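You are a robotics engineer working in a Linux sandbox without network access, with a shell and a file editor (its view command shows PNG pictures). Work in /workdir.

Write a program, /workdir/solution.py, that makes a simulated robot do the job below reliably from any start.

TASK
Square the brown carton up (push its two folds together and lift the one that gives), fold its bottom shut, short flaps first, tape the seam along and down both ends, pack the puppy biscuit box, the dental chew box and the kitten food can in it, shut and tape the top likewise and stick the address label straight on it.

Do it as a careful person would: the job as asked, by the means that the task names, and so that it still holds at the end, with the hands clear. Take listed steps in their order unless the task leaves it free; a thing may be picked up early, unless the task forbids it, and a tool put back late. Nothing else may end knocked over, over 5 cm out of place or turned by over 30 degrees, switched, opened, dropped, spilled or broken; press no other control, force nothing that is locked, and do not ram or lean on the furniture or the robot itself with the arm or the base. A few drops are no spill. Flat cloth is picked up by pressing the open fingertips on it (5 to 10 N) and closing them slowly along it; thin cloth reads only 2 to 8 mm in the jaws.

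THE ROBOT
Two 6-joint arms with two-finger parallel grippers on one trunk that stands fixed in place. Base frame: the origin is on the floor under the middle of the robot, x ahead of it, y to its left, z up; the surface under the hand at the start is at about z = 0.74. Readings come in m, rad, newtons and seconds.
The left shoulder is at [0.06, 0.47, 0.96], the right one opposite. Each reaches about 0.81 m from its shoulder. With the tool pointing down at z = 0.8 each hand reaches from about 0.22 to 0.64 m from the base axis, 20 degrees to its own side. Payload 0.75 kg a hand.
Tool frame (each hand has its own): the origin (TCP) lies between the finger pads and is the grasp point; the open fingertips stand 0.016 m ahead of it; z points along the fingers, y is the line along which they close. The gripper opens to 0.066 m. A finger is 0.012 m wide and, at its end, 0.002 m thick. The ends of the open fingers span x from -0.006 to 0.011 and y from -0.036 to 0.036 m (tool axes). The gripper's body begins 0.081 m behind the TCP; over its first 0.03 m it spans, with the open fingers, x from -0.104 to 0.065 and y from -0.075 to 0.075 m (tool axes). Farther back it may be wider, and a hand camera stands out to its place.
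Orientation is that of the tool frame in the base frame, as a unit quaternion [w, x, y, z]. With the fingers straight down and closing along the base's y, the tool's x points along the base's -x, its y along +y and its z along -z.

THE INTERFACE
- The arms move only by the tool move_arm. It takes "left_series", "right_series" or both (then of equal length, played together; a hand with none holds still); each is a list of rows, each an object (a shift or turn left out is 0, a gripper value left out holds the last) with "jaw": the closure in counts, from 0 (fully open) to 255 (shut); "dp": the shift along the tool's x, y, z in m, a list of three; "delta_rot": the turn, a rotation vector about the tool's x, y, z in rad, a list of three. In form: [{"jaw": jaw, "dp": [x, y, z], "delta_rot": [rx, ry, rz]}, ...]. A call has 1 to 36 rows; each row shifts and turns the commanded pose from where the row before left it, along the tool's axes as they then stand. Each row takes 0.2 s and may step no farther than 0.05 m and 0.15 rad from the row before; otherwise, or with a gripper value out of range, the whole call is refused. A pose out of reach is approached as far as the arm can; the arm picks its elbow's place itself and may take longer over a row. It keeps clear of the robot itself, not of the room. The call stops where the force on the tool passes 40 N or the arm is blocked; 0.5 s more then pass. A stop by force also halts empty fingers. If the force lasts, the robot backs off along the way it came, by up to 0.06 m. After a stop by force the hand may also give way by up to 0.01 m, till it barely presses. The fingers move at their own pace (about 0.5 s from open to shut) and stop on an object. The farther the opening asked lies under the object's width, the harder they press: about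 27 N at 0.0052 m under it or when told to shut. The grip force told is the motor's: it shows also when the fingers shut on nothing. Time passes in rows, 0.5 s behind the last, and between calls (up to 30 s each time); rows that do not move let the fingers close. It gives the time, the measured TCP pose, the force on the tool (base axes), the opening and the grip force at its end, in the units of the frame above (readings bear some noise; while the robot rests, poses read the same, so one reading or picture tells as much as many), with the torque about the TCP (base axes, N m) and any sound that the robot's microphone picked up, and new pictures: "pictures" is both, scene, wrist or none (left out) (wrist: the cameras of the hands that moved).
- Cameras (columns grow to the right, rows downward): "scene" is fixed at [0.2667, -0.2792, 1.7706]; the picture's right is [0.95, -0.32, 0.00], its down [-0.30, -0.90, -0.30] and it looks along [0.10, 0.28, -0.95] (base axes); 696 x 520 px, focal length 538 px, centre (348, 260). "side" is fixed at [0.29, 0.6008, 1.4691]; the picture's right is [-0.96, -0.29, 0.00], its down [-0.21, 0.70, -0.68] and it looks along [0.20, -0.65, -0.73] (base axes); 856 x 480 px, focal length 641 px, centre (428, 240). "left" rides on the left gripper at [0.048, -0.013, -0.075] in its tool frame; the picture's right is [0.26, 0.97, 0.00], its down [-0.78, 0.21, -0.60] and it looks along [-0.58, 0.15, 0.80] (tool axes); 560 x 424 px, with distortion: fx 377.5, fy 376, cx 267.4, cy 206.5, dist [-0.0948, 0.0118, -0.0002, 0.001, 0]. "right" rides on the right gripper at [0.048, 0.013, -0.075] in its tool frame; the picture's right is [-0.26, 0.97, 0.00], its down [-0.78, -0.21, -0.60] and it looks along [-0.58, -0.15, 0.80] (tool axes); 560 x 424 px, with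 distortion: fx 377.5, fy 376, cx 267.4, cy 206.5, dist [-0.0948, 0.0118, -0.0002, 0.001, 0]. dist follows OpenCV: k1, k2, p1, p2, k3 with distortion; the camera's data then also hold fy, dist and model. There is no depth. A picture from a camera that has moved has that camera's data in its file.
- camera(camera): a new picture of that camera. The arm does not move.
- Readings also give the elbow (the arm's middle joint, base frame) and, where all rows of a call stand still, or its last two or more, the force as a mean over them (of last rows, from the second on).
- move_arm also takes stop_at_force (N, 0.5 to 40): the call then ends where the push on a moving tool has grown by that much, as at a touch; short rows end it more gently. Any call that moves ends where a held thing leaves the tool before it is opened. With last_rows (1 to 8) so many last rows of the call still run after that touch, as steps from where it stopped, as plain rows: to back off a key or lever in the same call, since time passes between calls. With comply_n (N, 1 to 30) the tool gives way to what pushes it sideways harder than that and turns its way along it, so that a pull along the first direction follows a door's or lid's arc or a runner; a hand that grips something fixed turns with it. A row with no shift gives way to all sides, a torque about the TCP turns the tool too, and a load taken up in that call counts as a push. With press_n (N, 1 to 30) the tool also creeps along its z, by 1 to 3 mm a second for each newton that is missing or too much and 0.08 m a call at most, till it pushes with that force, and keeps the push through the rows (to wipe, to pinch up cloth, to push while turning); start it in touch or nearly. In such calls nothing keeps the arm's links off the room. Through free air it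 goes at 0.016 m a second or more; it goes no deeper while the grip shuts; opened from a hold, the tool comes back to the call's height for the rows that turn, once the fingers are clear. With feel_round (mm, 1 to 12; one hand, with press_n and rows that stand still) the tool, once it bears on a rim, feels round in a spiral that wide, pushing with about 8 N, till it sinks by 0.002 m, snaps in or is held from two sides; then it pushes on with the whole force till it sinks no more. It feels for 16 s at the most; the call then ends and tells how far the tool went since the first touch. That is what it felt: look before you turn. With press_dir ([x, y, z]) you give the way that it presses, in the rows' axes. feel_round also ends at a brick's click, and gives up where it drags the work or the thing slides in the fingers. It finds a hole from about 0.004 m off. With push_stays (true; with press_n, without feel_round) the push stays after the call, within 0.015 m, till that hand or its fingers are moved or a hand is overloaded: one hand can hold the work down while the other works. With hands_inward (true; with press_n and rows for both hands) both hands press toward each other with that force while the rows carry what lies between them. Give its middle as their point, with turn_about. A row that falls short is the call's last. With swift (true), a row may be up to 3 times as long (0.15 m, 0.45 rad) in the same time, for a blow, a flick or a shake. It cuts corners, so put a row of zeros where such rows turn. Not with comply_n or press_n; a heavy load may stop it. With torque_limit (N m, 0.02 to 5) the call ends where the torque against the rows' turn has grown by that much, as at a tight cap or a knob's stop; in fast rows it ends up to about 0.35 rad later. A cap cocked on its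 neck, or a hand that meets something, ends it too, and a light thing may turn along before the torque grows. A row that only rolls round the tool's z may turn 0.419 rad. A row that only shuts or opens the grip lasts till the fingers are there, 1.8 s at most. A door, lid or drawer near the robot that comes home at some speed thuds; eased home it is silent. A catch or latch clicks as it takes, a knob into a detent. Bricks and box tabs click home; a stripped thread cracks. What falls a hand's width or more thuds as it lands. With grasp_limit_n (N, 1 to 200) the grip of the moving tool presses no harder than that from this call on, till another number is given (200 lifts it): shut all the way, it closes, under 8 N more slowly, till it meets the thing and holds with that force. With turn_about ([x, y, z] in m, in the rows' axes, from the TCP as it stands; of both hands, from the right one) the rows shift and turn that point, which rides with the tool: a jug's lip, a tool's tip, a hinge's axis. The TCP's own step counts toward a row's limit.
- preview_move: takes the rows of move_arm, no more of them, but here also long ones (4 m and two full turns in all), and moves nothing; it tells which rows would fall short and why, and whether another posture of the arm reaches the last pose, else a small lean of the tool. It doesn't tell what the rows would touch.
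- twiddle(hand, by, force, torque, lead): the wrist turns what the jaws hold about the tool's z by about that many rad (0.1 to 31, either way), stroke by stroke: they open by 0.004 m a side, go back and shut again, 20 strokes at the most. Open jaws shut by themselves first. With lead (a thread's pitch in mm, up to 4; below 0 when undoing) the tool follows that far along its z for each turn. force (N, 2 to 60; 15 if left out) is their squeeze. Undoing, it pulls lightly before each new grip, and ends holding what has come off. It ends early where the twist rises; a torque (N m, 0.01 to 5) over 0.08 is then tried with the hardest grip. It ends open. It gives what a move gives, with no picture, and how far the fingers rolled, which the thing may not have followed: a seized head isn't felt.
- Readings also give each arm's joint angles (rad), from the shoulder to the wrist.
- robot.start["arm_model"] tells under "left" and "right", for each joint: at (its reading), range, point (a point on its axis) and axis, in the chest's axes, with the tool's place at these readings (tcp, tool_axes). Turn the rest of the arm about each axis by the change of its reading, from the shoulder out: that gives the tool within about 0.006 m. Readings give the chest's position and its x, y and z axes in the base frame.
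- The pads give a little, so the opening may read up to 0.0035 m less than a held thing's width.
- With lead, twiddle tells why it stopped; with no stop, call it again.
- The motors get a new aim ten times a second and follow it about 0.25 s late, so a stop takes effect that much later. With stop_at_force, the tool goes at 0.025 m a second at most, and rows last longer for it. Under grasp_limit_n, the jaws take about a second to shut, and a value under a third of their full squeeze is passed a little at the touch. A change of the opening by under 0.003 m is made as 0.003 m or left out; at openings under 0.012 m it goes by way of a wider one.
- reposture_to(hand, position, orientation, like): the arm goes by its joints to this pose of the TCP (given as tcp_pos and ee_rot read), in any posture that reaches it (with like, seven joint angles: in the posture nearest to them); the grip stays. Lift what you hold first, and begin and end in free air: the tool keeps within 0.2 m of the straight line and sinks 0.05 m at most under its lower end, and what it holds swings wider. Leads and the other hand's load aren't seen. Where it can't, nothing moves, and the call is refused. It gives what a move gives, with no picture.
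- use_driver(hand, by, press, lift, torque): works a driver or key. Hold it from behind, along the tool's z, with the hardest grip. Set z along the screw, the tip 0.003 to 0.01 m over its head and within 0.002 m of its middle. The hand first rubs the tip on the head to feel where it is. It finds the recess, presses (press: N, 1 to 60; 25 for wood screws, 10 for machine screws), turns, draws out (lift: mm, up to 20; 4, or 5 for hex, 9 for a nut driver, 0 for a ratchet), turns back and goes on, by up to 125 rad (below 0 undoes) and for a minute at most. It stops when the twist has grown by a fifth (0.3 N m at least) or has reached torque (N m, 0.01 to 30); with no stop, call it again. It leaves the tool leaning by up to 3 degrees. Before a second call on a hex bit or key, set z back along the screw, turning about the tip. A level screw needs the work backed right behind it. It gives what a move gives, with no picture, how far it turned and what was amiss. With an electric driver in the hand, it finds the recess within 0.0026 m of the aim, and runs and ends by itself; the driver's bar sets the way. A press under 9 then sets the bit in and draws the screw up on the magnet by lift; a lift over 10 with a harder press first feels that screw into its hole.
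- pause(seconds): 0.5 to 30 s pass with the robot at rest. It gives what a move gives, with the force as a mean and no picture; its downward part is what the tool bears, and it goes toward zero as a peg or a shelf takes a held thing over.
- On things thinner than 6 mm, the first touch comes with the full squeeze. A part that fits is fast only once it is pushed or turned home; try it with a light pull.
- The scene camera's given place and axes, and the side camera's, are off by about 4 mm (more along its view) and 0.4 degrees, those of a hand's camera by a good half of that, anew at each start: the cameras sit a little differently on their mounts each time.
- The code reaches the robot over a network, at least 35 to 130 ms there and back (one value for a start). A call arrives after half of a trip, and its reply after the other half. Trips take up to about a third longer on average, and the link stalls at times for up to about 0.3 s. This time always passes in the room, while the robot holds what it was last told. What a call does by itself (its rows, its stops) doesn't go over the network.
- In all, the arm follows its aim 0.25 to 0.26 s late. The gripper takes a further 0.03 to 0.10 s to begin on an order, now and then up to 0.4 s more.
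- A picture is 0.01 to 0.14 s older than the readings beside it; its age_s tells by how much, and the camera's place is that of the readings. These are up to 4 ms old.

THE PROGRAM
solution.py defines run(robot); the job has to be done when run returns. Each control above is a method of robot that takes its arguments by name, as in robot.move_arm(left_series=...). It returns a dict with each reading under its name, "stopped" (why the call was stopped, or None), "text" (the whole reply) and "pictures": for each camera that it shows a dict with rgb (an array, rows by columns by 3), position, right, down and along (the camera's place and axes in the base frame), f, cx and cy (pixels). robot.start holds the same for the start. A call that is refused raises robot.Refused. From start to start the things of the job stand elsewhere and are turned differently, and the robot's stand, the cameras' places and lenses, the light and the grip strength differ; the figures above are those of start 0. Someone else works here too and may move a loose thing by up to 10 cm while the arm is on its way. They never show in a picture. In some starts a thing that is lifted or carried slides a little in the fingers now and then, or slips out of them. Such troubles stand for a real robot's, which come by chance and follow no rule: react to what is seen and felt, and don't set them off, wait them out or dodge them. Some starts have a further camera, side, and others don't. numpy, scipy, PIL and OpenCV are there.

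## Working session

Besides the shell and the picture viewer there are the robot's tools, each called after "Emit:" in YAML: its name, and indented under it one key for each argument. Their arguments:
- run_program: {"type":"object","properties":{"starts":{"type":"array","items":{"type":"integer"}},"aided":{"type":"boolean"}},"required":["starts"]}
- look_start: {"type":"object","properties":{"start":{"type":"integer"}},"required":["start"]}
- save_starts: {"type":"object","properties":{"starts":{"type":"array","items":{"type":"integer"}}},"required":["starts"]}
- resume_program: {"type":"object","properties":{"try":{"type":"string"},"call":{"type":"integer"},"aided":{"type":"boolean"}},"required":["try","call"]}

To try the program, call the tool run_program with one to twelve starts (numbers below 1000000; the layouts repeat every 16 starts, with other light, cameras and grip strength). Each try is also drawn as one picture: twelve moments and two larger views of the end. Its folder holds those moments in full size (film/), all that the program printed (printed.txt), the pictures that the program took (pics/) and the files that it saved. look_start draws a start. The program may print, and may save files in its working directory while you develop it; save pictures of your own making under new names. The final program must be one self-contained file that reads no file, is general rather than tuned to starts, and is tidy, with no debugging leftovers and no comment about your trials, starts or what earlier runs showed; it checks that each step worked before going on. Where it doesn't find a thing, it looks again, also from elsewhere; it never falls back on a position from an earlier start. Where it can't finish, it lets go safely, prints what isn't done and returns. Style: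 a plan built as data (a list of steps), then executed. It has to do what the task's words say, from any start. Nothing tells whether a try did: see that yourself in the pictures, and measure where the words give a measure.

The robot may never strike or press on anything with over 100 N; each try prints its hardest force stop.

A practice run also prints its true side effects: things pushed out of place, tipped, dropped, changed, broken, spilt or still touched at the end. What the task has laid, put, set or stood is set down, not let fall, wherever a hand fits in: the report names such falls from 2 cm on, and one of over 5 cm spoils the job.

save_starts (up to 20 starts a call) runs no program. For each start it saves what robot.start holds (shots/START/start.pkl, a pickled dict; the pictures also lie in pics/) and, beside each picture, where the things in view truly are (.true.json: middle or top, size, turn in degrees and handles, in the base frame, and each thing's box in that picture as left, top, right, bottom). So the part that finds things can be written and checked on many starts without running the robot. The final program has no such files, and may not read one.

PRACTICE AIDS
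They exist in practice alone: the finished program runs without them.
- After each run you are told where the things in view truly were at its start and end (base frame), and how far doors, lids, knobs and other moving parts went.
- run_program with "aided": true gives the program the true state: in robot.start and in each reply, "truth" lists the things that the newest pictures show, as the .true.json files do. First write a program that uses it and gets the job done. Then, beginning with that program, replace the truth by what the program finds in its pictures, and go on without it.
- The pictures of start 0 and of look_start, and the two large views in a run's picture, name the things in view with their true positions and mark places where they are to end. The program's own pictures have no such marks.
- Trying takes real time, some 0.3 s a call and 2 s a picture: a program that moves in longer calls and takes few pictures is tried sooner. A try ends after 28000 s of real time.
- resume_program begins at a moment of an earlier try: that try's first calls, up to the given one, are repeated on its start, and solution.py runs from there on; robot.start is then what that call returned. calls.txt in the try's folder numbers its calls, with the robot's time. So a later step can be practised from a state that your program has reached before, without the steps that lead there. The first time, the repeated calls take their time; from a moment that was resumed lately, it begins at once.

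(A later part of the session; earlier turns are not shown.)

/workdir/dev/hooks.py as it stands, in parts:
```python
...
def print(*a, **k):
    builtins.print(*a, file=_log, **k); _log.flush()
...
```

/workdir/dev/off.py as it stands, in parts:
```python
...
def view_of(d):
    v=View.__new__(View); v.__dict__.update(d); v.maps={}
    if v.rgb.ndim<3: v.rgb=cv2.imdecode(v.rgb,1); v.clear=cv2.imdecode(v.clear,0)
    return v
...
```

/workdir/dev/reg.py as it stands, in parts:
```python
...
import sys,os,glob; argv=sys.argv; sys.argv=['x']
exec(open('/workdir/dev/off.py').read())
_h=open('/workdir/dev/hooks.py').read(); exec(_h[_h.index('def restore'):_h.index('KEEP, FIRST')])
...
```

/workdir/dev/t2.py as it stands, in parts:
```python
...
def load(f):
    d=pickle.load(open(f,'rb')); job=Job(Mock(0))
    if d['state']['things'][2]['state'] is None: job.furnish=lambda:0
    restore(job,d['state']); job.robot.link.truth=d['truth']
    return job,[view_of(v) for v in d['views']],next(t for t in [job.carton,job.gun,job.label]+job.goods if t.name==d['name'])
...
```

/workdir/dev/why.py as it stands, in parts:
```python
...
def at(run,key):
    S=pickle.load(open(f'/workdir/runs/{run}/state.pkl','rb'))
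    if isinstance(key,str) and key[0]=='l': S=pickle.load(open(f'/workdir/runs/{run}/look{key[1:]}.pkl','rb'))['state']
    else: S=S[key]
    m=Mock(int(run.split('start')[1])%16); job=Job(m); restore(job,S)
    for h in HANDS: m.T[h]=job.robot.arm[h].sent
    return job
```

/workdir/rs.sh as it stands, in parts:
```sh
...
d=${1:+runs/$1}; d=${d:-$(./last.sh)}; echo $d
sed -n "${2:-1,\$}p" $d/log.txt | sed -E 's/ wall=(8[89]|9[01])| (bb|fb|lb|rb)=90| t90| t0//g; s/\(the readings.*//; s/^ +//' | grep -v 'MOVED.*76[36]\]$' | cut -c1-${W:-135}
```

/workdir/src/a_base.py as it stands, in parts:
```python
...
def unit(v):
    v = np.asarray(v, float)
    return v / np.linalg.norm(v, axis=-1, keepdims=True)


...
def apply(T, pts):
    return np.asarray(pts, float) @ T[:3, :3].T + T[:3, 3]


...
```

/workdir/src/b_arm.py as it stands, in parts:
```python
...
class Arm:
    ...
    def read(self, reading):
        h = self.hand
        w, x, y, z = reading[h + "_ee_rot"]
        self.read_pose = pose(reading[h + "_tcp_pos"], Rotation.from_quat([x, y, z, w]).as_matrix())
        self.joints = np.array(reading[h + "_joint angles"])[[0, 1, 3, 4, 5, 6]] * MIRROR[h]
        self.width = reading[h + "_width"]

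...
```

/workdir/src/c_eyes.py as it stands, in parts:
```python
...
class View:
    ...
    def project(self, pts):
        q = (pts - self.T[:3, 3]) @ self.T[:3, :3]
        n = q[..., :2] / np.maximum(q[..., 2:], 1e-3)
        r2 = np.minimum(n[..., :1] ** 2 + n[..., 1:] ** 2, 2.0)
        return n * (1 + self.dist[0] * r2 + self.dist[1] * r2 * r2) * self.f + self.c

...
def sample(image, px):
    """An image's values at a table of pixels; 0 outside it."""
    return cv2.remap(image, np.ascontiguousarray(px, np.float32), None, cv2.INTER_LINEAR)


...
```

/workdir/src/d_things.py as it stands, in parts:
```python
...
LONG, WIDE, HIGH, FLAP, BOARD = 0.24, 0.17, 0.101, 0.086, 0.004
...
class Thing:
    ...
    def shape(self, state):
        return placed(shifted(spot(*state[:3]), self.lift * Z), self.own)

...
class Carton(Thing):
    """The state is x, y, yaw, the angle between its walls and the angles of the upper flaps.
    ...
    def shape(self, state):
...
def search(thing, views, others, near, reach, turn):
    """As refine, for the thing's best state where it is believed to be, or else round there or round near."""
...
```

View /workdir/v/m.png

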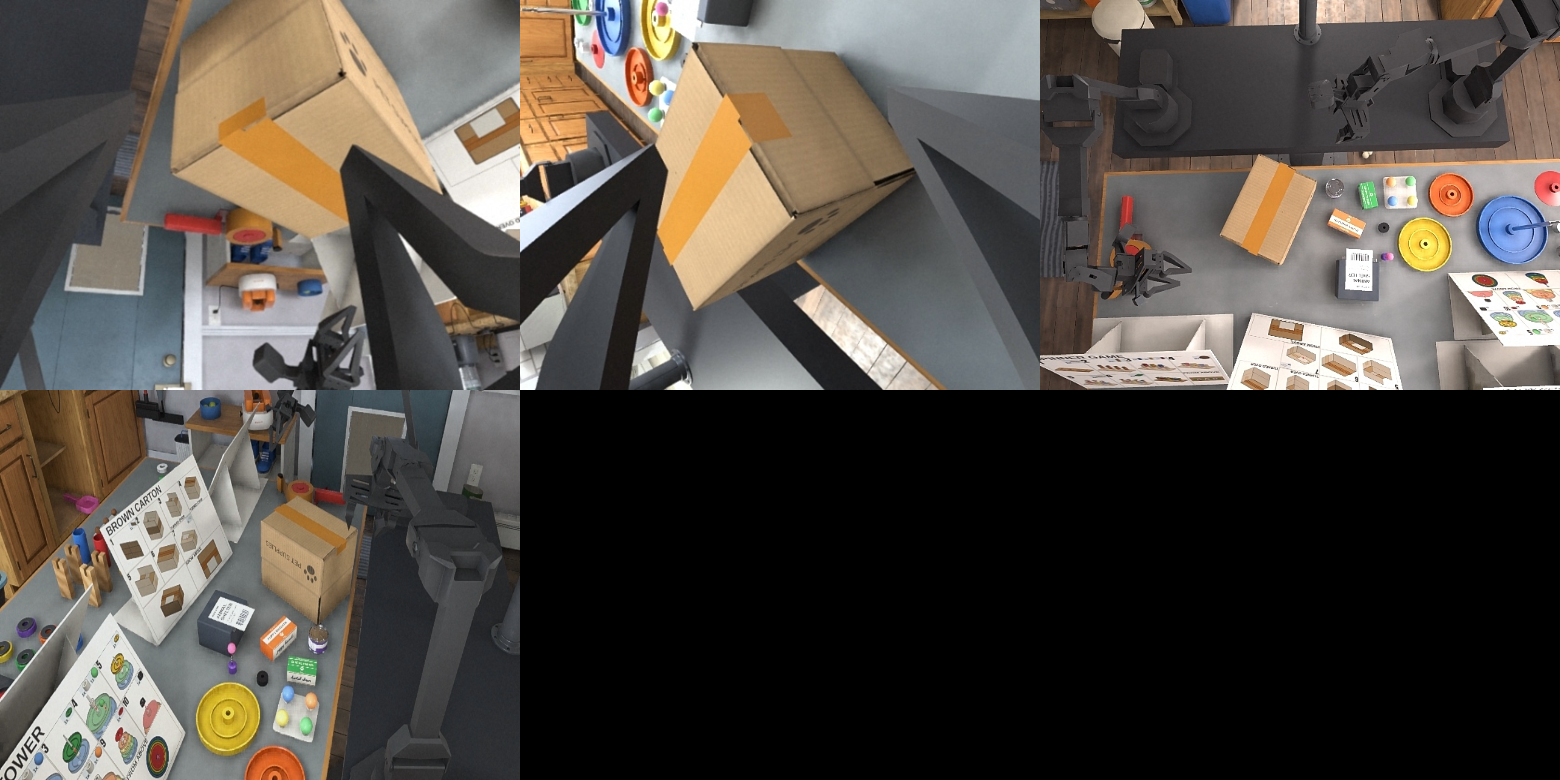

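```bash
cd /workdir && cat dev/off.py; cat dev/why.py; cat > dev/tails.py <<'EOF'
exec(open('/workdir/dev/off.py').read())
import re, glob
rows=[]; ims=[]
for run in sorted(sum([glob.glob('/workdir/runs/'+g) for g in sys.argv[1:]],[])):
    try: L=open(run+'/log.txt').read().split('\n')
    except: continue
    st=0; near=[]
    for l in L:
        m=re.match(r'STEP (\d+)',l)
        if m: step=int(m[1])
        m=re.search(r'g\[\d+\] goal\[-13[5-7],.*true\[(.*?)\]',l)
        if m: near=m[1]+' goal '+re.search(r'goal\[(.*?)\]',l)[1]+' m '+re.search(r' m\[(.*?)\]',l)[1]
        if 'snap' in l: st=1
        m=re.search(r'see\[(\d+)\] brown carton q',l)
        if m and st and 'NOT' not in l:
            st=0
            try: d=pickle.load(open(run+f'/look{m[1]}.pkl','rb'))
            except: continue
            V=[view_of(v) for v in d['views']]; c=Carton(); c.__dict__.update(d['state']['things'][0]); K=c.frame
            def best(P,face):
                out=None
                for v in V:
                    px=v.project(apply(K,P.reshape(-1,3))).reshape(*P.shape[:2],2)
                    ok=sample(v.clear,px)>0; s=unit(v.T[:3,3]-apply(K,P.mean((0,1))))@K[:3,:3]@face
                    sc=ok.mean()**3*s
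                    if out is None or sc>out[0]: out=(sc,sample(v.rgb,px)*ok[...,None])
                return out[1]
            ys=np.arange(-0.07,0.07,0.002)
            top=best(np.array([[(x,y,c.top) for y in ys] for x in np.arange(-0.12,0.12,0.002)]),Z)
            ends=[best(np.array([[(s*(LONG/2+BOARD),y,c.top-z) for y in ys] for z in np.arange(0,0.07,0.002)]),s*X) for s in (-1,1)]
            im=np.vstack([ends[0][::-1],top,ends[1]])[...,::-1].astype(np.uint8).copy()
            im[35-13,:4]=255; im[155+12,:4]=255; im[::4,35]=0
            im=cv2.resize(im,None,fx=1.6,fy=1.6); cv2.putText(im,run.split('/')[-1].replace('_start','.')+f':{step}',(2,150),0,0.42,(255,255,255),1)
            ims.append(im); print(run.split('/')[-1],step,near,np.round(np.degrees(c.state[4:])))
n=13
ims+=[0*ims[0]]*(-len(ims)%n)
cv2.imwrite('/workdir/v/m.png',np.vstack([np.hstack([np.pad(i,((2,2),(2,2),(0,0))) for i in ims[k:k+n]]) for k in range(0,len(ims),n)]))
EOF
python3 dev/tails.py '136_*' '135_*' '134_*' '133_*' '132_*'
```

```text
import glob,pickle,sys,time,json
for f in sorted(glob.glob('/workdir/src/*.py')): exec(compile(open(f).read(),f,'exec'))
np.set_printoptions(suppress=True,precision=3,linewidth=220)
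class Fake:
    class Refused(Exception): pass
    def __init__(s,start): s.start=start
def view_of(d):
    v=View.__new__(View); v.__dict__.update(d); v.maps={}
    if v.rgb.ndim<3: v.rgb=cv2.imdecode(v.rgb,1); v.clear=cv2.imdecode(v.clear,0)
    return v
class Mock:
    "kinematic stand-in for the robot"
    class Refused(Exception): pass
    def __init__(s,n):
        s.start=pickle.load(open(f'/workdir/shots/{n}/start.pkl','rb')); s.t=0; s.n=0; s.truth={}
        s.T={h:Arm(h,s.start).read_pose for h in HANDS}; s.w={h:OPEN for h in HANDS}; s.q={h:Arm(h,s.start).joints for h in HANDS}; s.A={h:Arm(h,s.start) for h in HANDS}
    def reading(s):
        r=dict(time=round(s.t,1),stopped=None,text='',pictures={}); s.n+=1
        for h in HANDS:
            q=solve(h,s.T[h])[0]; q=q-s.A[h].weight_lag(q); s.q[h]=q; T=forward(h,q)[0]; x,y,z,w=Rotation.from_matrix(T[:3,:3]).as_quat()
            r.update({h+'_tcp_pos':T[:3,3].tolist(),h+'_ee_rot':[w,x,y,z],h+'_joint angles':np.insert(q*MIRROR[h],2,0).tolist(),h+'_wrist_force':[0,0,0],h+'_width':s.w[h]})
        return r
    def move_arm(s,left_series,right_series,grasp_limit_n=0):
        assert 1<=len(left_series)==len(right_series)<=36
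        for h,rows in zip(HANDS,(left_series,right_series)):
            for r in rows:
                json.dumps(r); assert np.linalg.norm(r['dp'])<=0.05 and np.linalg.norm(r['delta_rot'])<=0.15 and 0<=r['jaw']<=255
                s.T[h]=s.T[h]@pose(r['dp'],rot(r['delta_rot'])); s.w[h]=OPEN*(1-r['jaw']/255)
        s.t+=0.2*len(left_series)+0.65; return s.reading()
    def reposture_to(s,hand,position,orientation,like):
        w,x,y,z=orientation; s.T[hand]=pose(position,Rotation.from_quat([x,y,z,w]).as_matrix()); s.t+=1; return s.reading()
    def camera(s,camera): s.n+=1; s.t+=0.1; return dict(text='',pictures={camera:s.start['pictures'][camera]})
def survey_of(run):
    d=pickle.load(open(f'/workdir/runs/{run}/views.pkl','rb')); r=Robot(Fake(d['start'])); e=Eyes(r); V=[view_of(v) for v in d['views']]
    for v in V:
        if v.camera in HANDS:
            for f in np.split(fingers(OPEN),2): v.hide(apply(v.T@inv(e.mount[v.camera]),np.vstack([f,f+0.004*X])),12)
    return r,e,V,d['truth']

def draw(v,parts,box=None,size=(420,320),others=()):
    im=v.rgb[...,::-1].copy(); S=Solid(parts); k,p,d=outline(S,v.T[:3,3]); P=np.einsum('nij,nj->ni',S.T[k,:3,:3],p)+S.T[k,:3,3]
    e=v.T[:3,3]; ok=Solid(parts+list(others)).entries(e,unit(P-e)).min(0)>np.linalg.norm(P-e,axis=1)-0.0006; px=v.project(P[ok])
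    lo,hi=px.min(0)-20,px.max(0)+20; lo=np.maximum(lo,0); hi=np.minimum(hi,im.shape[1::-1]); s=min(np.array(size)/np.maximum(hi-lo,30))
    im=cv2.warpAffine(im,np.array([[s,0,-lo[0]*s],[0,s,-lo[1]*s]]),size)
    for q in (px-lo)*s: cv2.circle(im,(int(round(q[0])),int(round(q[1]))),1,(255,255,0),-1)
    return im
def sheet(ims,cols,f='/workdir/v/m.png'):
    ims=list(ims); ims+=[ims[0]*0]*(-len(ims)%cols); cv2.imwrite(f,np.vstack([np.hstack(ims[i:i+cols]) for i in range(0,len(ims),cols)]))
"""helpers: job = at(run, call) restores a snapshot into a mock job"""
import sys,os; argv=sys.argv; sys.argv=['x']; __name__='why'
exec(open('/workdir/dev/dry.py').read())
_h=open('/workdir/dev/hooks.py').read(); exec(_h[_h.index('def restore'):_h.index('KEEP, FIRST')])
def at(run,key):
    S=pickle.load(open(f'/workdir/runs/{run}/state.pkl','rb'))
    if isinstance(key,str) and key[0]=='l': S=pickle.load(open(f'/workdir/runs/{run}/look{key[1:]}.pkl','rb'))['state']
    else: S=S[key]
    m=Mock(int(run.split('start')[1])%16); job=Job(m); restore(job,S)
    for h in HANDS: m.T[h]=job.robot.arm[h].sent
    return job
132_start1 5 -130,-3,-16 goal -136,7,-14 m 4,-2,3 [90. 90. 90. 90.]
132_start1 12 -130,-3,-16 goal -136,7,-14 m 4,-2,3 [90. 90. 90. 90.]
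132_start14 5 [] [90. 90. 90. 90.]
132_start14 12 [] [90. 90. 90. 90.]
132_start19 5 [] [90. 90. 90. 90.]
132_start19 12 [] [90. 90. 90. 90.]
132_start20 5 [] [90. 90. 90. 90.]
132_start20 12 [] [90. 90. 90. 90.]
132_start22 5 [] [90. 90. 90. 90.]
132_start22 12 -133,-2,-13 goal -135,4,-14 m -1,-1,6 [90. 90. 90. 90.]
132_start28 5 [] [90. 90. 90. 90.]
132_start28 12 [] [90. 90. 90. 90.]
132_start32 5 [] [90. 90. 90. 90.]
132_start32 5 [] [90. 90. 90. 90.]
132_start32 5 [] [90. 90. 90. 90.]
132_start40 5 [] [90. 90. 90. 90.]
132_start7 5 -128,-5,-14 goal -136,-3,-14 m -4,-2,3 [90. 90. 90. 90.]
132_start7 12 -128,-5,-14 goal -136,-3,-14 m -4,-2,3 [90. 90. 90. 90.]
132_start9 5 [] [90. 90. 90. 90.]
132_start9 12 [] [90. 90. 90. 90.]
133_start32 5 [] [90. 90. 90. 90.]
135_start9 5 [] [90. 90. 90. 90.]
136_start1 5 [] [ 90. 105.  90. 108.]
136_start1 12 [] [ 90. 111.  90. 113.]
136_start1 12 [] [ 90. 111.  90.  77.]
136_start100 5 [] [ 90.  93.  90. 108.]
136_start100 12 [] [ 90. 110.  90. 110.]
136_start102 5 [] [ 90.  56.  90. 108.]
136_start102 12 -133,0,-11 goal -135,3,-14 m 3,-2,3 [90. 88. 90. 75.]
136_start106 5 [] [ 90. 102.  90.  52.]
136_start106 12 -132,-1,-13 goal -135,-1,-14 m -1,0,7 [ 90.  54.  90. 107.]
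136_start108 5 [] [ 90.  78.  90. 111.]
136_start108 12 [] [ 90.  55.  90. 110.]
136_start110 5 [] [90. 91. 90. 91.]
136_start110 12 -133,-3,-27 goal -136,-1,-14 m 8,-3,3 [ 90. 110.  90. 110.]
136_start110 12 -133,-3,-27 goal -136,-1,-14 m 8,-3,3 [ 90.  76.  90. 110.]
136_start111 5 [] [90. 87. 90. 92.]
136_start111 12 [] [90. 96. 90. 89.]
136_start114 5 [] [ 90. 111.  90.  99.]
136_start114 12 [] [ 90. 109.  90. 112.]
136_start115 5 -130,17,176 goal -136,0,164 m 26,-8,3 [90. 77. 90. 57.]
136_start115 5 -130,22,174 goal -136,0,164 m 26,-6,3 [90. 77. 90. 57.]
136_start115 5 -129,23,173 goal -136,0,164 m 26,-7,3 [90. 77. 90. 57.]
136_start34 5 [] [ 90. 110.  90. 110.]
136_start34 5 [] [ 90. 111.  90. 110.]
136_start40 5 [] [ 90. 101.  90. 104.]
136_start40 12 [] [ 90. 110.  90. 104.]
136_start43 5 [] [ 90. 103.  90.  54.]
136_start43 12 [] [ 90. 112.  90. 110.]
```

View /workdir/v/m.png

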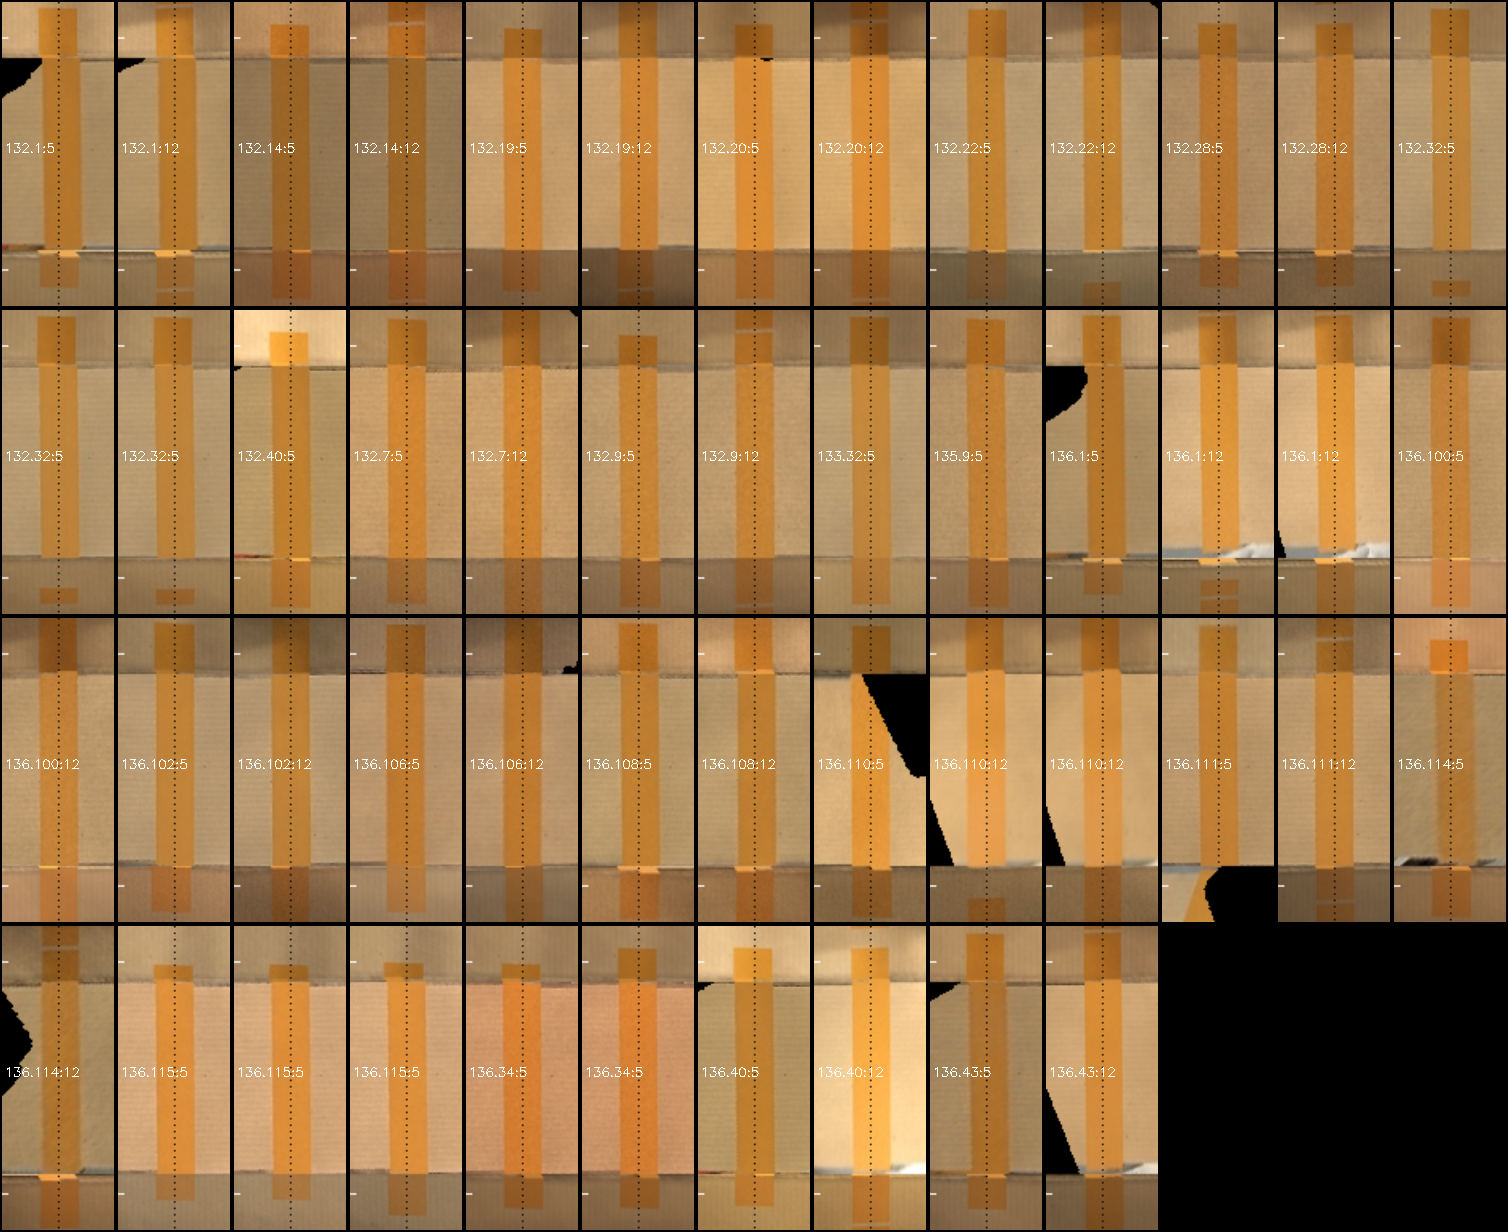

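```bash
cd /workdir && for r in 136_start34 136_start1 136_start110; do echo == $r; grep -n "STEP\|snap\|CHECK" runs/$r/log.txt | cut -c1-60 | tr '\n' ';'; echo; done; awk '/STEP 5/,/STEP 6/' runs/136_start34/log.txt | grep -E "^ +(g\[|\.\[)|grip|plan tap" | cut -c1-170 | sed -n '8,60p'
```

```text
== 136_start34
1:STEP 0 find the things [0] t=0;8:STEP 1 square the carton up [30] t=56.0;39:  CHECK FAILED;55:  CHECK FAILED;77:  CHECK FAILED;87:STEP 2 stand the carton up [129] t=297.5;102:STEP 3 fold the short flaps of the bottom [147] t=325.5;108:STEP 4 fold the long flaps of the bottom [156] t=354.9;129:STEP 5 tape the bottom [185] t=440.5;160:   g[224] goal[-246,-5,35] m[-2,3,4] true[-236,4,44] off;169:  CHECK FAILED;200:   g[277] goal[-246,-8,35] m[-3,5,6] true[-234,16,40] of;209:STEP 6 turn the carton over [292] t=741.8;230:STEP 7 pack the puppy biscuit box [316] t=782.4;261:  CHECK FAILED;277:  CHECK FAILED;290:  CHECK FAILED;303:  CHECK FAILED;316:  CHECK FAILED;
== 136_start1
1:STEP 0 find the things [0] t=0;8:STEP 1 square the carton up [30] t=55.3;35:  CHECK FAILED;53:  CHECK FAILED;83:  CHECK FAILED;93:STEP 2 stand the carton up [135] t=276.6;108:STEP 3 fold the short flaps of the bottom [153] t=304.3;114:STEP 4 fold the long flaps of the bottom [162] t=334.3;135:STEP 5 tape the bottom [191] t=423.1;166:   g[230] goal[-238,-1,35] m[-2,3,-3] true[-250,0,30] of;175:STEP 6 turn the carton over [244] t=570.5;196:STEP 7 pack the puppy biscuit box [269] t=611.8;238:STEP 8 pack the dental chew box [329] t=703.2;274:STEP 9 pack the kitten food can [379] t=772.9;310:STEP 10 fold the short flaps of the top [429] t=836.3;325:STEP 11 fold the long flaps of the top [448] t=878.4;349:STEP 12 tape the top [478] t=981.7;370:   g[505] goal[83,8,13] m[-3,-6,-5] true[86,-5,10] off[-;380: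   g[518] goal[-244,2,95] m[-2,3,4] true[-261,6,96] off[;389:  CHECK FAILED;420:   g[571] goal[-246,4,95] m[-1,4,4] true[-263,2,94] off[;429:STEP 13 take the address label [585] t=1274.5;435:  CHECK FAILED;441:STEP 14 stick the label on [609] t=1320.3;
== 136_start110
1:STEP 0 find the things [0] t=0;8:STEP 1 square the carton up [30] t=53.5;30:  CHECK FAILED;40:STEP 2 stand the carton up [74] t=186.6;52:  CHECK FAILED;67:STEP 3 fold the short flaps of the bottom [107] t=236.4;73:STEP 4 fold the long flaps of the bottom [116] t=265.6;94:STEP 5 tape the bottom [146] t=348.1;127:   g[187] goal[-234,-13,35] m[-3,2,1] true[-251,-7,31] o;136:STEP 6 turn the carton over [201] t=497.9;157:STEP 7 pack the puppy biscuit box [225] t=534.0;193:STEP 8 pack the dental chew box [275] t=601.5;229:STEP 9 pack the kitten food can [327] t=675.1;265:STEP 10 fold the short flaps of the top [377] t=733.0;281:STEP 11 fold the long flaps of the top [396] t=774.2;305:STEP 12 tape the top [426] t=878.7;326:   g[452] goal[83,2,13] m[1,-4,1] true[89,-2,10] off[-1,;336:   g[465] goal[-243,-5,95] m[-2,4,5] true[-259,0,92] off;345:  CHECK FAILED;376:   g[518] goal[-245,-3,95] m[-2,3,5] true[-261,1,91] off;385:STEP 13 take the address label [532] t=1159.6;391:STEP 14 stick the label on [544] t=1183.4;
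   g[202] goal[121,18,265] m[4,4,5] true[112,4,88] off[0,0,0] p0 F[-2,-3,-6] w22 lm[-1,-1,4] 
   g[203] goal[122,20,265] m[4,4,5] true[114,6,88] off[0,0,0] p0 F[-2,-2,-6] w22 lm[-3,0,-5] 
  plan taping 0.0 
   g[207] goal[145,-7,-45] m[1,2,-1] true[155,5,-44] off[0,0,0] p0 F[0,0,-3] w22 lm[-3,0,-4] 
   g[208] goal[133,-7,-45] m[-3,1,6] true[143,6,-40] off[0,-1,1] p6 F[10,3,-4] w22 lm[-3,1,-5] rip
   g[209] goal[133,-7,-10] m[-5,2,1] true[143,8,-10] off[-3,-1,1] p6 F[0,-4,-6] w22 lm[-3,1,-5] rip
   g[210] goal[105,-6,22] m[-1,0,6] true[112,4,29] off[-3,-1,1] p0 F[3,4,-3] w22 lm[-3,1,-5] 
   g[211] goal[82,-6,12] m[1,-5,-4] true[90,-2,9] off[-2,-1,-3] p8 F[2,3,3] w22 lm[-3,0,-5] rip, rip
   g[212] goal[49,-5,12] m[1,-1,-3] true[56,3,9] off[-3,3,-4] p8 F[2,3,3] w22 lm[-3,0,-5] rip
   g[213] goal[15,-4,12] m[1,-1,-4] true[24,4,10] off[-4,3,-3] p8 F[2,3,2] w22 lm[-3,1,-6] rip
   g[214] goal[-18,-4,12] m[1,1,-4] true[-8,4,10] off[-5,4,-4] p8 F[2,2,3] w22 lm[-3,1,-5] rip
   g[215] goal[-18,-9,12] m[-4,0,-4] true[-12,-2,10] off[-6,3,-4] p8 F[1,3,4] w22 lm[1,1,-1] 
   g[217] goal[-18,-5,12] m[-3,0,-3] true[-11,2,11] off[-6,3,-4] p8 F[1,1,4] w22 lm[-4,1,-3] 
   g[218] goal[-58,-5,12] m[-1,-1,-5] true[-48,3,11] off[-6,3,-4] p8 F[2,1,1] w22 lm[-4,0,-2] rip, rip
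   g[219] goal[-98,-4,12] m[2,3,-8] true[-85,8,10] off[-5,4,-5] p8 F[3,-2,1] w22 lm[-4,0,-3] rip, rip
   g[221] goal[-152,-4,-14] m[-4,4,-6] true[-156,12,-11] off[-6,2,-8] p0 F[2,-2,-3] w22 lm[-4,0,-3] rip
   g[222] goal[-140,-4,-14] m[11,-4,3] true[-130,4,-3] off[-4,-1,-4] p8 F[-7,2,-5] w22 lm[-4,0,-3] rip
   g[224] goal[-246,-5,35] m[-2,3,4] true[-236,4,44] off[-4,0,-4] p0 F[2,-1,-6] w22 lm[-1,1,0] snap
   .[228] r[559,-557,810] m[3,2,3] F[1,0,-2] w22 C[340,-217,876] y-21 t90 wall=88 bb=90 fb=90 lb=90 rb=90  
   .[229] r[373,-560,760] m[3,0,2] F[0,1,1] w22 C[340,-217,876] y-21 t90 wall=88 bb=90 fb=90 lb=90 rb=90  
   .[230] r[373,-560,748] m[2,1,2] F[-1,0,1] w22 C[340,-217,876] y-21 t90 wall=88 bb=90 fb=90 lb=90 rb=90  
   .[231] r[373,-560,748] m[2,1,2] F[-1,0,0] w46 C[340,-217,876] y-21 t90 wall=88 bb=90 fb=90 lb=90 rb=90  
   .[232] r[373,-560,878] m[3,1,4] F[0,1,-3] w66 C[340,-217,876] y-21 t90 wall=88 bb=90 fb=90 lb=90 rb=90  
   .[241] r[377,-560,788] m[3,2,2] F[1,0,2] w46 C[340,-217,876] y-21 t90 wall=88 bb=90 fb=90 lb=90 rb=90  
   .[242] r[377,-560,748] m[0,-1,0] F[-1,1,2] w46 C[340,-217,876] y-21 t90 wall=88 bb=90 fb=90 lb=90 rb=90  
   .[243] r[377,-560,748] m[0,-1,-1] F[-2,1,2] w22 C[340,-217,876] y-21 t90 wall=88 bb=90 fb=90 lb=90 rb=90  
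   .[244] r[377,-560,758] m[-1,0,-1] F[1,-1,-8] w22 C[340,-217,876] y-21 t90 wall=88 bb=90 fb=90 lb=90 rb=90  
   .[245] r[377,-560,788] m[2,0,2] F[2,-2,-7] w22 C[340,-217,876] y-21 t90 wall=88 bb=90 fb=90 lb=90 rb=90  
   g[246] goal[157,-394,-81] m[4,-2,2] true[331,-323,-64] off[-2,-2,-2] p0 F[0,0,-7] w22 lm[-1,1,4] 
  grip[253] [46,5,18] 43.7 sw1.0 q0.60 err handle[-6,-2,-1] centre[-9,-5,-1]
   g[255] goal[124,16,265] m[4,4,4] true[114,6,88] off[0,0,0] p0 F[-2,-1,-5] w22 lm[-1,-1,1] 
   g[256] goal[124,19,265] m[4,4,4] true[115,12,88] off[0,0,0] p0 F[-1,-2,-5] w22 lm[-5,2,-5] 
  plan taping 0.0 
   g[260] goal[145,-5,-45] m[1,1,0] true[156,10,-44] off[0,0,0] p0 F[0,0,-3] w22 lm[-5,1,-5] 
   g[261] goal[133,-5,-45] m[-7,2,4] true[143,12,-44] off[-1,-1,0] p7 F[10,3,-2] w22 lm[-5,1,-5] rip
   g[262] goal[133,-5,-10] m[-11,4,3] true[143,15,-11] off[-7,-1,0] p7 F[1,-4,-6] w22 lm[-5,1,-5] 
   g[263] goal[105,-5,22] m[-3,1,6] true[110,16,28] off[-7,-1,0] p0 F[3,3,-2] w22 lm[-5,1,-5] 
   g[264] goal[82,-5,12] m[2,-4,-1] true[90,10,11] off[-4,-1,-4] p8 F[2,1,4] w22 lm[-5,1,-5] rip, rip
   g[265] goal[49,-4,12] m[0,-3,-2] true[57,13,11] off[-5,1,-1] p8 F[3,4,3] w22 lm[-5,1,-5] rip
   g[266] goal[15,-4,12] m[0,0,-2] true[27,12,11] off[-6,3,-2] p8 F[3,3,3] w22 lm[-5,1,-5] rip
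   g[267] goal[-18,-4,12] m[0,-1,-2] true[-7,12,11] off[-6,3,-2] p8 F[1,3,3] w22 lm[-5,1,-5] rip
   g[268] goal[-17,-10,12] m[-3,2,-2] true[-11,9,11] off[-6,4,-2] p8 F[0,-2,0] w22 lm[1,3,-4] 
   g[270] goal[-18,-6,12] m[-4,2,-2] true[-11,13,11] off[-6,4,-2] p8 F[0,-1,0] w22 lm[-4,2,-2] 
   g[271] goal[-57,-4,12] m[-3,-1,-4] true[-48,11,11] off[-6,4,-2] p8 F[0,2,2] w22 lm[-5,0,-4] rip, rip
   g[272] goal[-97,-5,12] m[4,2,-7] true[-79,13,10] off[-3,4,-4] p8 F[2,-1,3] w22 lm[-5,0,-4] rip, rip
   g[274] goal[-151,-5,-14] m[-4,5,-8] true[-155,19,-12] off[-6,3,-7] p0 F[2,-2,-3] w22 lm[-5,0,-3] rip
   g[275] goal[-140,-5,-14] m[10,-2,4] true[-130,9,-1] off[-4,-1,-2] p9 F[-11,2,-6] w22 lm[-4,0,-3] rip
   g[277] goal[-246,-8,35] m[-3,5,6] true[-234,16,40] off[-4,0,-2] p0 F[2,-2,-6] w22 lm[-2,0,2] rip,snap
   .[282] r[559,-559,808] m[4,5,5] F[-1,0,1] w22 C[338,-213,876] y-21 t90 wall=88 bb=90 fb=90 lb=90 rb=90  
   .[283] r[373,-560,760] m[5,1,3] F[-2,1,0] w22 C[338,-213,876] y-21 t90 wall=88 bb=90 fb=90 lb=90 rb=90  
   .[284] r[373,-560,748] m[11,0,11] F[-8,1,23] w22 C[338,-213,876] y-21 t90 wall=88 bb=90 fb=90 lb=90 rb=90  
   .[285] r[373,-560,748] m[6,0,3] F[-1,1,2] w46 C[338,-213,876] y-21 t90 wall=88 bb=90 fb=90 lb=90 rb=90  
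   .[286] r[373,-560,878] m[4,2,3] F[1,-1,-2] w66 C[338,-213,876] y-21 t90 wall=88 bb=90 fb=90 lb=90 rb=90  
```

```bash
cd /workdir && sed -n 95,367p src/b_arm.py
```

```text
    T, elbow, wrist = forward(hand, q)
    level, fore = rz(q[0])[:, 1], rz(q[0]) @ ry(q[1] + q[2])
    axes = np.array([Z, level, level, fore[:, 2], (fore @ rz(q[3]))[:, 1], T[:3, 2]])
    pivots = np.array([SHOULDER[hand], SHOULDER[hand], elbow, wrist, wrist, wrist])
    return T, (elbow, wrist, T[:3, 3]), lambda point, force: (np.cross(axes, point - pivots)) @ force


def give(hand, q, load, push):
    """How far the joints must be commanded past where they are for the hand to push with a force."""
    T, _, torque = levers(hand, q)
    return torque(apply(T, load.touch), push) / STIFFNESS


class Load:
    """What a hand carries: a thing in whose frame the tool has the pose grip, and the point with which it touches."""

    def __init__(self, thing=None, grip=np.eye(4), share=1.0, touch=None):
        self.thing, self.grip = thing, grip
        self.parts = placed(inv(grip), thing.own) if thing else []
        self.skin = skin(self.parts, 0.02) if thing else np.zeros((0, 3))
        self.mass, self.centre = (share * thing.mass, apply(inv(grip), thing.centre)) if thing else (0.0, 0 * Z)
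        self.touch = TIP * Z if touch is None else apply(inv(grip), touch)


class Arm:
    """One soft arm. It leads each wanted pose by the sag and the friction of its joints, and by the wanted push."""

    def __init__(self, hand, reading):
        self.hand, self.opening, self.load, self.anchored = hand, OPEN, Load(), False
        self.zero, self.flex, self.play, self.way = np.zeros((4, 6))
        self.read(reading)
        self.sent = self.read_pose
        self.stay()

    def read(self, reading):
        h = self.hand
        w, x, y, z = reading[h + "_ee_rot"]
        self.read_pose = pose(reading[h + "_tcp_pos"], Rotation.from_quat([x, y, z, w]).as_matrix())
        self.joints = np.array(reading[h + "_joint angles"])[[0, 1, 3, 4, 5, 6]] * MIRROR[h]
        self.width = reading[h + "_width"]

    def weight_lag(self, q):
        T, points, torque = levers(self.hand, q)
        lag = sum(sag * torque(point, Z) for sag, point in zip(SAG, points))
        return lag + torque(apply(T, self.load.centre), 9.81 * self.load.mass * Z) / STIFFNESS

    def error(self, lag):
        """How far the joints truly stand from their readings."""
        return self.zero - self.flex * lag - self.play * np.tanh(lag / 0.0005)

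    @property
    def true_joints(self):
        return self.joints + self.error(self.weight_lag(self.joints))

    @property
    def pose(self):
        return forward(self.hand, self.true_joints)[0]

    @property
    def miss(self):
        """How far the point that touches stands from its goal."""
        return apply(self.pose, self.load.touch) - apply(self.goal, self.load.touch)

    def stay(self):
        """Want the pose that the arm has now."""
        self.q, self.goal, self.push, self.offset = self.true_joints, self.pose, np.zeros(3), np.zeros(3)

    def feel(self, steering=0.7):
        """From now on allow for where the surface truly is along the push, and steer against the miss across it."""
        way = self.push / max(np.linalg.norm(self.push), 1e-9)
        steered = self.offset - steering * self.miss
        self.offset = np.clip(steered + way * (way @ (self.miss - steered)), -0.015, 0.015)

    def skin(self, q):
        return np.vstack([*arm_skin(self.hand, q, self.opening), apply(forward(self.hand, q)[0], self.load.skin)])

    def parts(self, q):
        return arm_parts(self.hand, q, self.opening) + placed(forward(self.hand, q)[0], self.load.parts)

    def lead(self, q, way, push):
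        """The pose to command so that the joints come to q and the hand pushes as wanted."""
        lag = self.weight_lag(q)
        friction = way * (FRICTION + FRICTION_PER_LOAD * np.abs(lag))
        return forward(self.hand, q - self.error(lag) + lag + friction + give(self.hand, q, self.load, push))[0]

    def follow(self, stations):
        """The commanded poses and openings along a list of (pose, push, opening), and the state that they end in."""
        commands, q, way = [], self.q, self.way
        for T, push, opening in stations:
            last, wanted = q, shifted(T, self.offset)
            if max(gap(forward(self.hand, q)[0], wanted)) > 1e-6:
                q = posture(self.hand, wanted)
            if np.abs(q - last).max() > 1.5:
                raise Failure(f"the {self.hand} wrist would have to swing round")
            way = np.clip(way + (q - last) / 0.002, -1, 1)
            commands.append((self.lead(q, way, push), opening))
        return commands, (T, q, way, push)


def route(arm, goal, obstacles, margin=0.03):
    """Joint angles at the corners of a way to the goal posture that keeps clear of the obstacles."""
    solid, random = Solid(obstacles), np.random.default_rng(0)
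    ends = np.minimum(solid.distances(arm.skin(arm.q)), solid.distances(arm.skin(goal)))
    needed = np.minimum(margin, ends - 0.002 - 0.15 * np.abs(ends))

    def stretch(q):
        """How far the wrist is ahead of the shoulder, and how far the forearm leans."""
        return vec(UPPER * math.sin(q[1] + UPPER_BEND) + FORE * math.sin(q[1] + q[2]), q[1] + q[2])

    least = np.minimum(vec(0.03, 1.1), 0.9 * np.minimum(stretch(arm.q), stretch(goal)))

    def free(q):
        return (stretch(q) > least).all() and (solid.distances(arm.skin(q)) >= needed).all()

    def clear(a, b):
        steps = np.linspace(0, 1, int(np.abs(b - a).max() / 0.05) + 2)[1:-1]
        return all(free(a + s * (b - a)) for s in random.permutation(steps))

    if clear(arm.q, goal):
        return [arm.q, goal]
    trees = [[arm.q]], [[goal]]
    for attempt in range(1500):
        wish = arm.q + random.random(6) * (goal - arm.q) + random.normal(size=6) * (0.2 + attempt / 1000)
        wish = np.clip(wish, LIMITS[:, 0] + 0.1, LIMITS[:, 1] - 0.1)
        grown, other = trees[attempt % 2], trees[1 - attempt % 2]
        near = min(grown, key=lambda way: np.abs(way[-1] - wish).sum())
        new = near[-1] + (wish - near[-1]) * min(1, 0.7 / np.abs(wish - near[-1]).max())
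        if not (free(new) and clear(near[-1], new)):
            continue
        grown.append(near + [new])
        near = min(other, key=lambda way: np.abs(way[-1] - new).sum())
        if clear(new, near[-1]):
            corners = (grown[-1] + near[::-1])[::-1 if attempt % 2 else 1]
            way = corners[:1]
            while len(corners) > 1:
                reach = next(k for k in range(len(corners) - 1, 0, -1) if k == 1 or clear(corners[0], corners[k]))
                corners = corners[reach:]
                way.append(corners[0])
            return way
    if margin > 0.01:
        return route(arm, goal, obstacles, margin / 2)
    raise Failure(f"the {arm.hand} arm finds no free way")


def paced(hand, corners, pace):
    """Joint angles, one set for each row, along the corners of a way."""
    rows = []
    for a, b in zip(corners, corners[1:]):
        fine = np.linspace(a, b, int(np.abs(b - a).max() / 0.02) + 2)
        poses = [forward(hand, q)[0] for q in fine]
        gaps = np.array([gap(A, B) for A, B in zip(poses, poses[1:])]) / vec(0.042, 0.13)
        length = np.append(0, np.cumsum(np.maximum(gaps.max(1), np.abs(fine[1] - fine[0]).max() / 0.2))) / pace
        marks = np.linspace(0, length[-1], math.ceil(length[-1] + 1e-9) + 1)[1:]
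        rows += [a + s * (b - a) for s in np.interp(marks, length, np.linspace(0, 1, len(fine)))] + [b]
    return rows[:-1]


def path_from(start, poses):
    """The poses of a way; they are given as one pose, as a list of poses or as a shift."""
    if not isinstance(poses, np.ndarray):
        return [start, *poses]
    return [start, poses if poses.ndim == 2 else shifted(start, poses)]


def lay_out(stations, left=(), right=(), push=None, jaws=None, speed=0.025, turn=0.1, dwell=0):
    """Add a leg to the hands' stations, one for each row.

    The hands go together through their poses, at a speed and a turn per row, and then rest for some rows.
    push gives a hand the force (N) that it is to exert from now on, jaws its opening (m).
    """
    paths = {hand: path_from(stations[hand][-1][0], poses) for hand, poses in zip(HANDS, (left, right))}
    count = max(2, *map(len, paths.values())) + dwell
    paths = {hand: path + path[-1:] * (count - len(path)) for hand, path in paths.items()}
    pushes = {hand: (way[-1][1], np.asarray((push or {}).get(hand, way[-1][1]), float))
              for hand, way in stations.items()}
    openings = {hand: (jaws or {}).get(hand, way[-1][2]) for hand, way in stations.items()}
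    for k in range(count - 1):
        rows = max(max(d / speed, a / turn) for d, a in [gap(path[k], path[k + 1]) for path in paths.values()])
        if k == 0:
            rows = max(rows, *(np.linalg.norm(b - a) / 3 for a, b in pushes.values()))
        rows = max(1, math.ceil(rows - 1e-4))
        for s, (hand, (a, b)) in itertools.product(np.arange(1, rows + 1) / rows, pushes.items()):
            stations[hand].append((between(paths[hand][k], paths[hand][k + 1], s), b if k else a + s * (b - a),
                                   openings[hand]))


class Robot:
    """Both arms. Each call has rows for both, since an idle hand would let its push go."""

    def __init__(self, link):
        self.link, self.heard, self.grip_limit = link, "", FULL_GRIP
        self.arm = {hand: Arm(hand, link.start) for hand in HANDS}
        self.left, self.right = self.arm["left"], self.arm["right"]

    def call(self, control, **arguments):
        try:
            reading = getattr(self.link, control)(**arguments)
        except self.link.Refused as refusal:
            raise Failure(f"the robot refused a move ({refusal})") from refusal
        for arm in self.arm.values():
            arm.read(reading)
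        self.heard += reading["text"]
        return reading

    def move(self, *legs, may_stop=False):
        """Carry out legs (see lay_out) in one sweep. Returns whether they ran to their end."""
        stations = {hand: [(arm.goal, arm.push, arm.opening)] for hand, arm in self.arm.items()}
        for leg in legs:
            lay_out(stations, **leg)
        commands, ends = zip(*(self.arm[hand].follow(stations[hand][1:]) for hand in HANDS))
        stopped = self.play(commands)
        for (hand, arm), end in zip(self.arm.items(), ends):
            if not stopped:
                arm.goal, arm.q, arm.way, arm.push = end
                continue
            arm.sent, arm.anchored = arm.read_pose, False
            if any(hand in leg or hand in leg.get("push", ()) for leg in legs):
                arm.stay()
        if stopped and not may_stop:
            raise Failure(f"a move was stopped ({stopped})")
        return not stopped

    def play(self, commands):
        """Send both hands' commanded poses and openings as rows. Returns why they were stopped, or None."""
        rows = [[(arm.sent, arm.opening) for arm in self.arm.values()]]
        for row in zip(*commands):
            pairs = [(A, B, opening) for (A, _), (B, opening) in zip(rows[-1], row)]
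            pieces = math.ceil(max(max(d / 0.049, a / 0.148, 1) for d, a in [gap(A, B) for A, B, _ in pairs]))
            rows += [[(between(A, B, (k + 1) / pieces), opening) for A, B, opening in pairs] for k in range(pieces)]
        for first in range(0, len(rows) - 1, 36):
            series = {}
            for arm, own in zip(self.arm.values(), zip(*rows[first:first + 37])):
                steps = [(inv(A) @ B, opening) for (A, _), (B, opening) in zip(own, own[1:])]
                series[arm.hand + "_series"] = [
                    {"jaw": round(255 * (1 - opening / OPEN)), "dp": D[:3, 3].round(7).tolist(),
                     "delta_rot": rotvec(D[:3, :3]).round(7).tolist()} for D, opening in steps]
                arm.sent, arm.opening = own[-1]
            reading = self.call("move_arm", grasp_limit_n=self.grip_limit, **series)
            if reading["stopped"] or "approached as far" in reading["text"]:
                return reading["stopped"] or "out of reach"
        return None

    def anchor(self, hand):
        """In free air: go to the goal by the joints, after which the commanded pose is known exactly."""
        arm = self.arm[hand]
        arm.push, arm.anchored = np.zeros(3), True
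        arm.sent = arm.lead(arm.q, arm.way, arm.push)
        x, y, z, w = Rotation.from_matrix(arm.sent[:3, :3]).as_quat().tolist()
        self.call("reposture_to", hand=hand, position=arm.sent[:3, 3].tolist(), orientation=[w, x, y, z],
                  like=np.insert(arm.q * MIRROR[hand], 2, 0.0).tolist())

    def travel(self, obstacles, goals, jaws=None):
        """Take hands through free air to their goals, round the obstacles and each other."""
        ends, rows = {hand: posture(hand, T) for hand, T in goals.items()}, {}
        order = sorted(ends, key=lambda hand: -self.apart({hand: ends[hand]}))
        for hand in order:
            arm, other = self.arm[hand], self.arm[OTHER[hand]]
            arm.offset, arm.opening = np.zeros(3), (jaws or {}).get(hand, arm.opening)
            beside = other.parts(ends[other.hand] if other.hand in rows else other.q)
            rows[hand] = paced(hand, route(arm, ends[hand], obstacles + beside), 0.5 if arm.load.parts else 1)
        together = all(self.apart({hand: way[min(k, len(way) - 1)] for hand, way in rows.items()}) > 0.04
                       for k in range(max(map(len, rows.values()))))
        for hands in [order] if together else [[hand] for hand in order]:
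            self.move(dict({hand: [forward(hand, q)[0] for q in rows[hand]] for hand in hands}, speed=1, turn=1))
        for hand in order:
            arm = self.arm[hand]
            if (not arm.anchored or np.linalg.norm(arm.miss) > 0.015) and not self.arm[OTHER[hand]].push.any():
                self.anchor(hand)

    def apart(self, joints):
        """The room between the arms, with some of them at other joint angles."""
        left, right = (joints.get(hand, self.arm[hand].q) for hand in HANDS)
        return Solid(self.right.parts(right)).distances(self.left.skin(left)).min()
```

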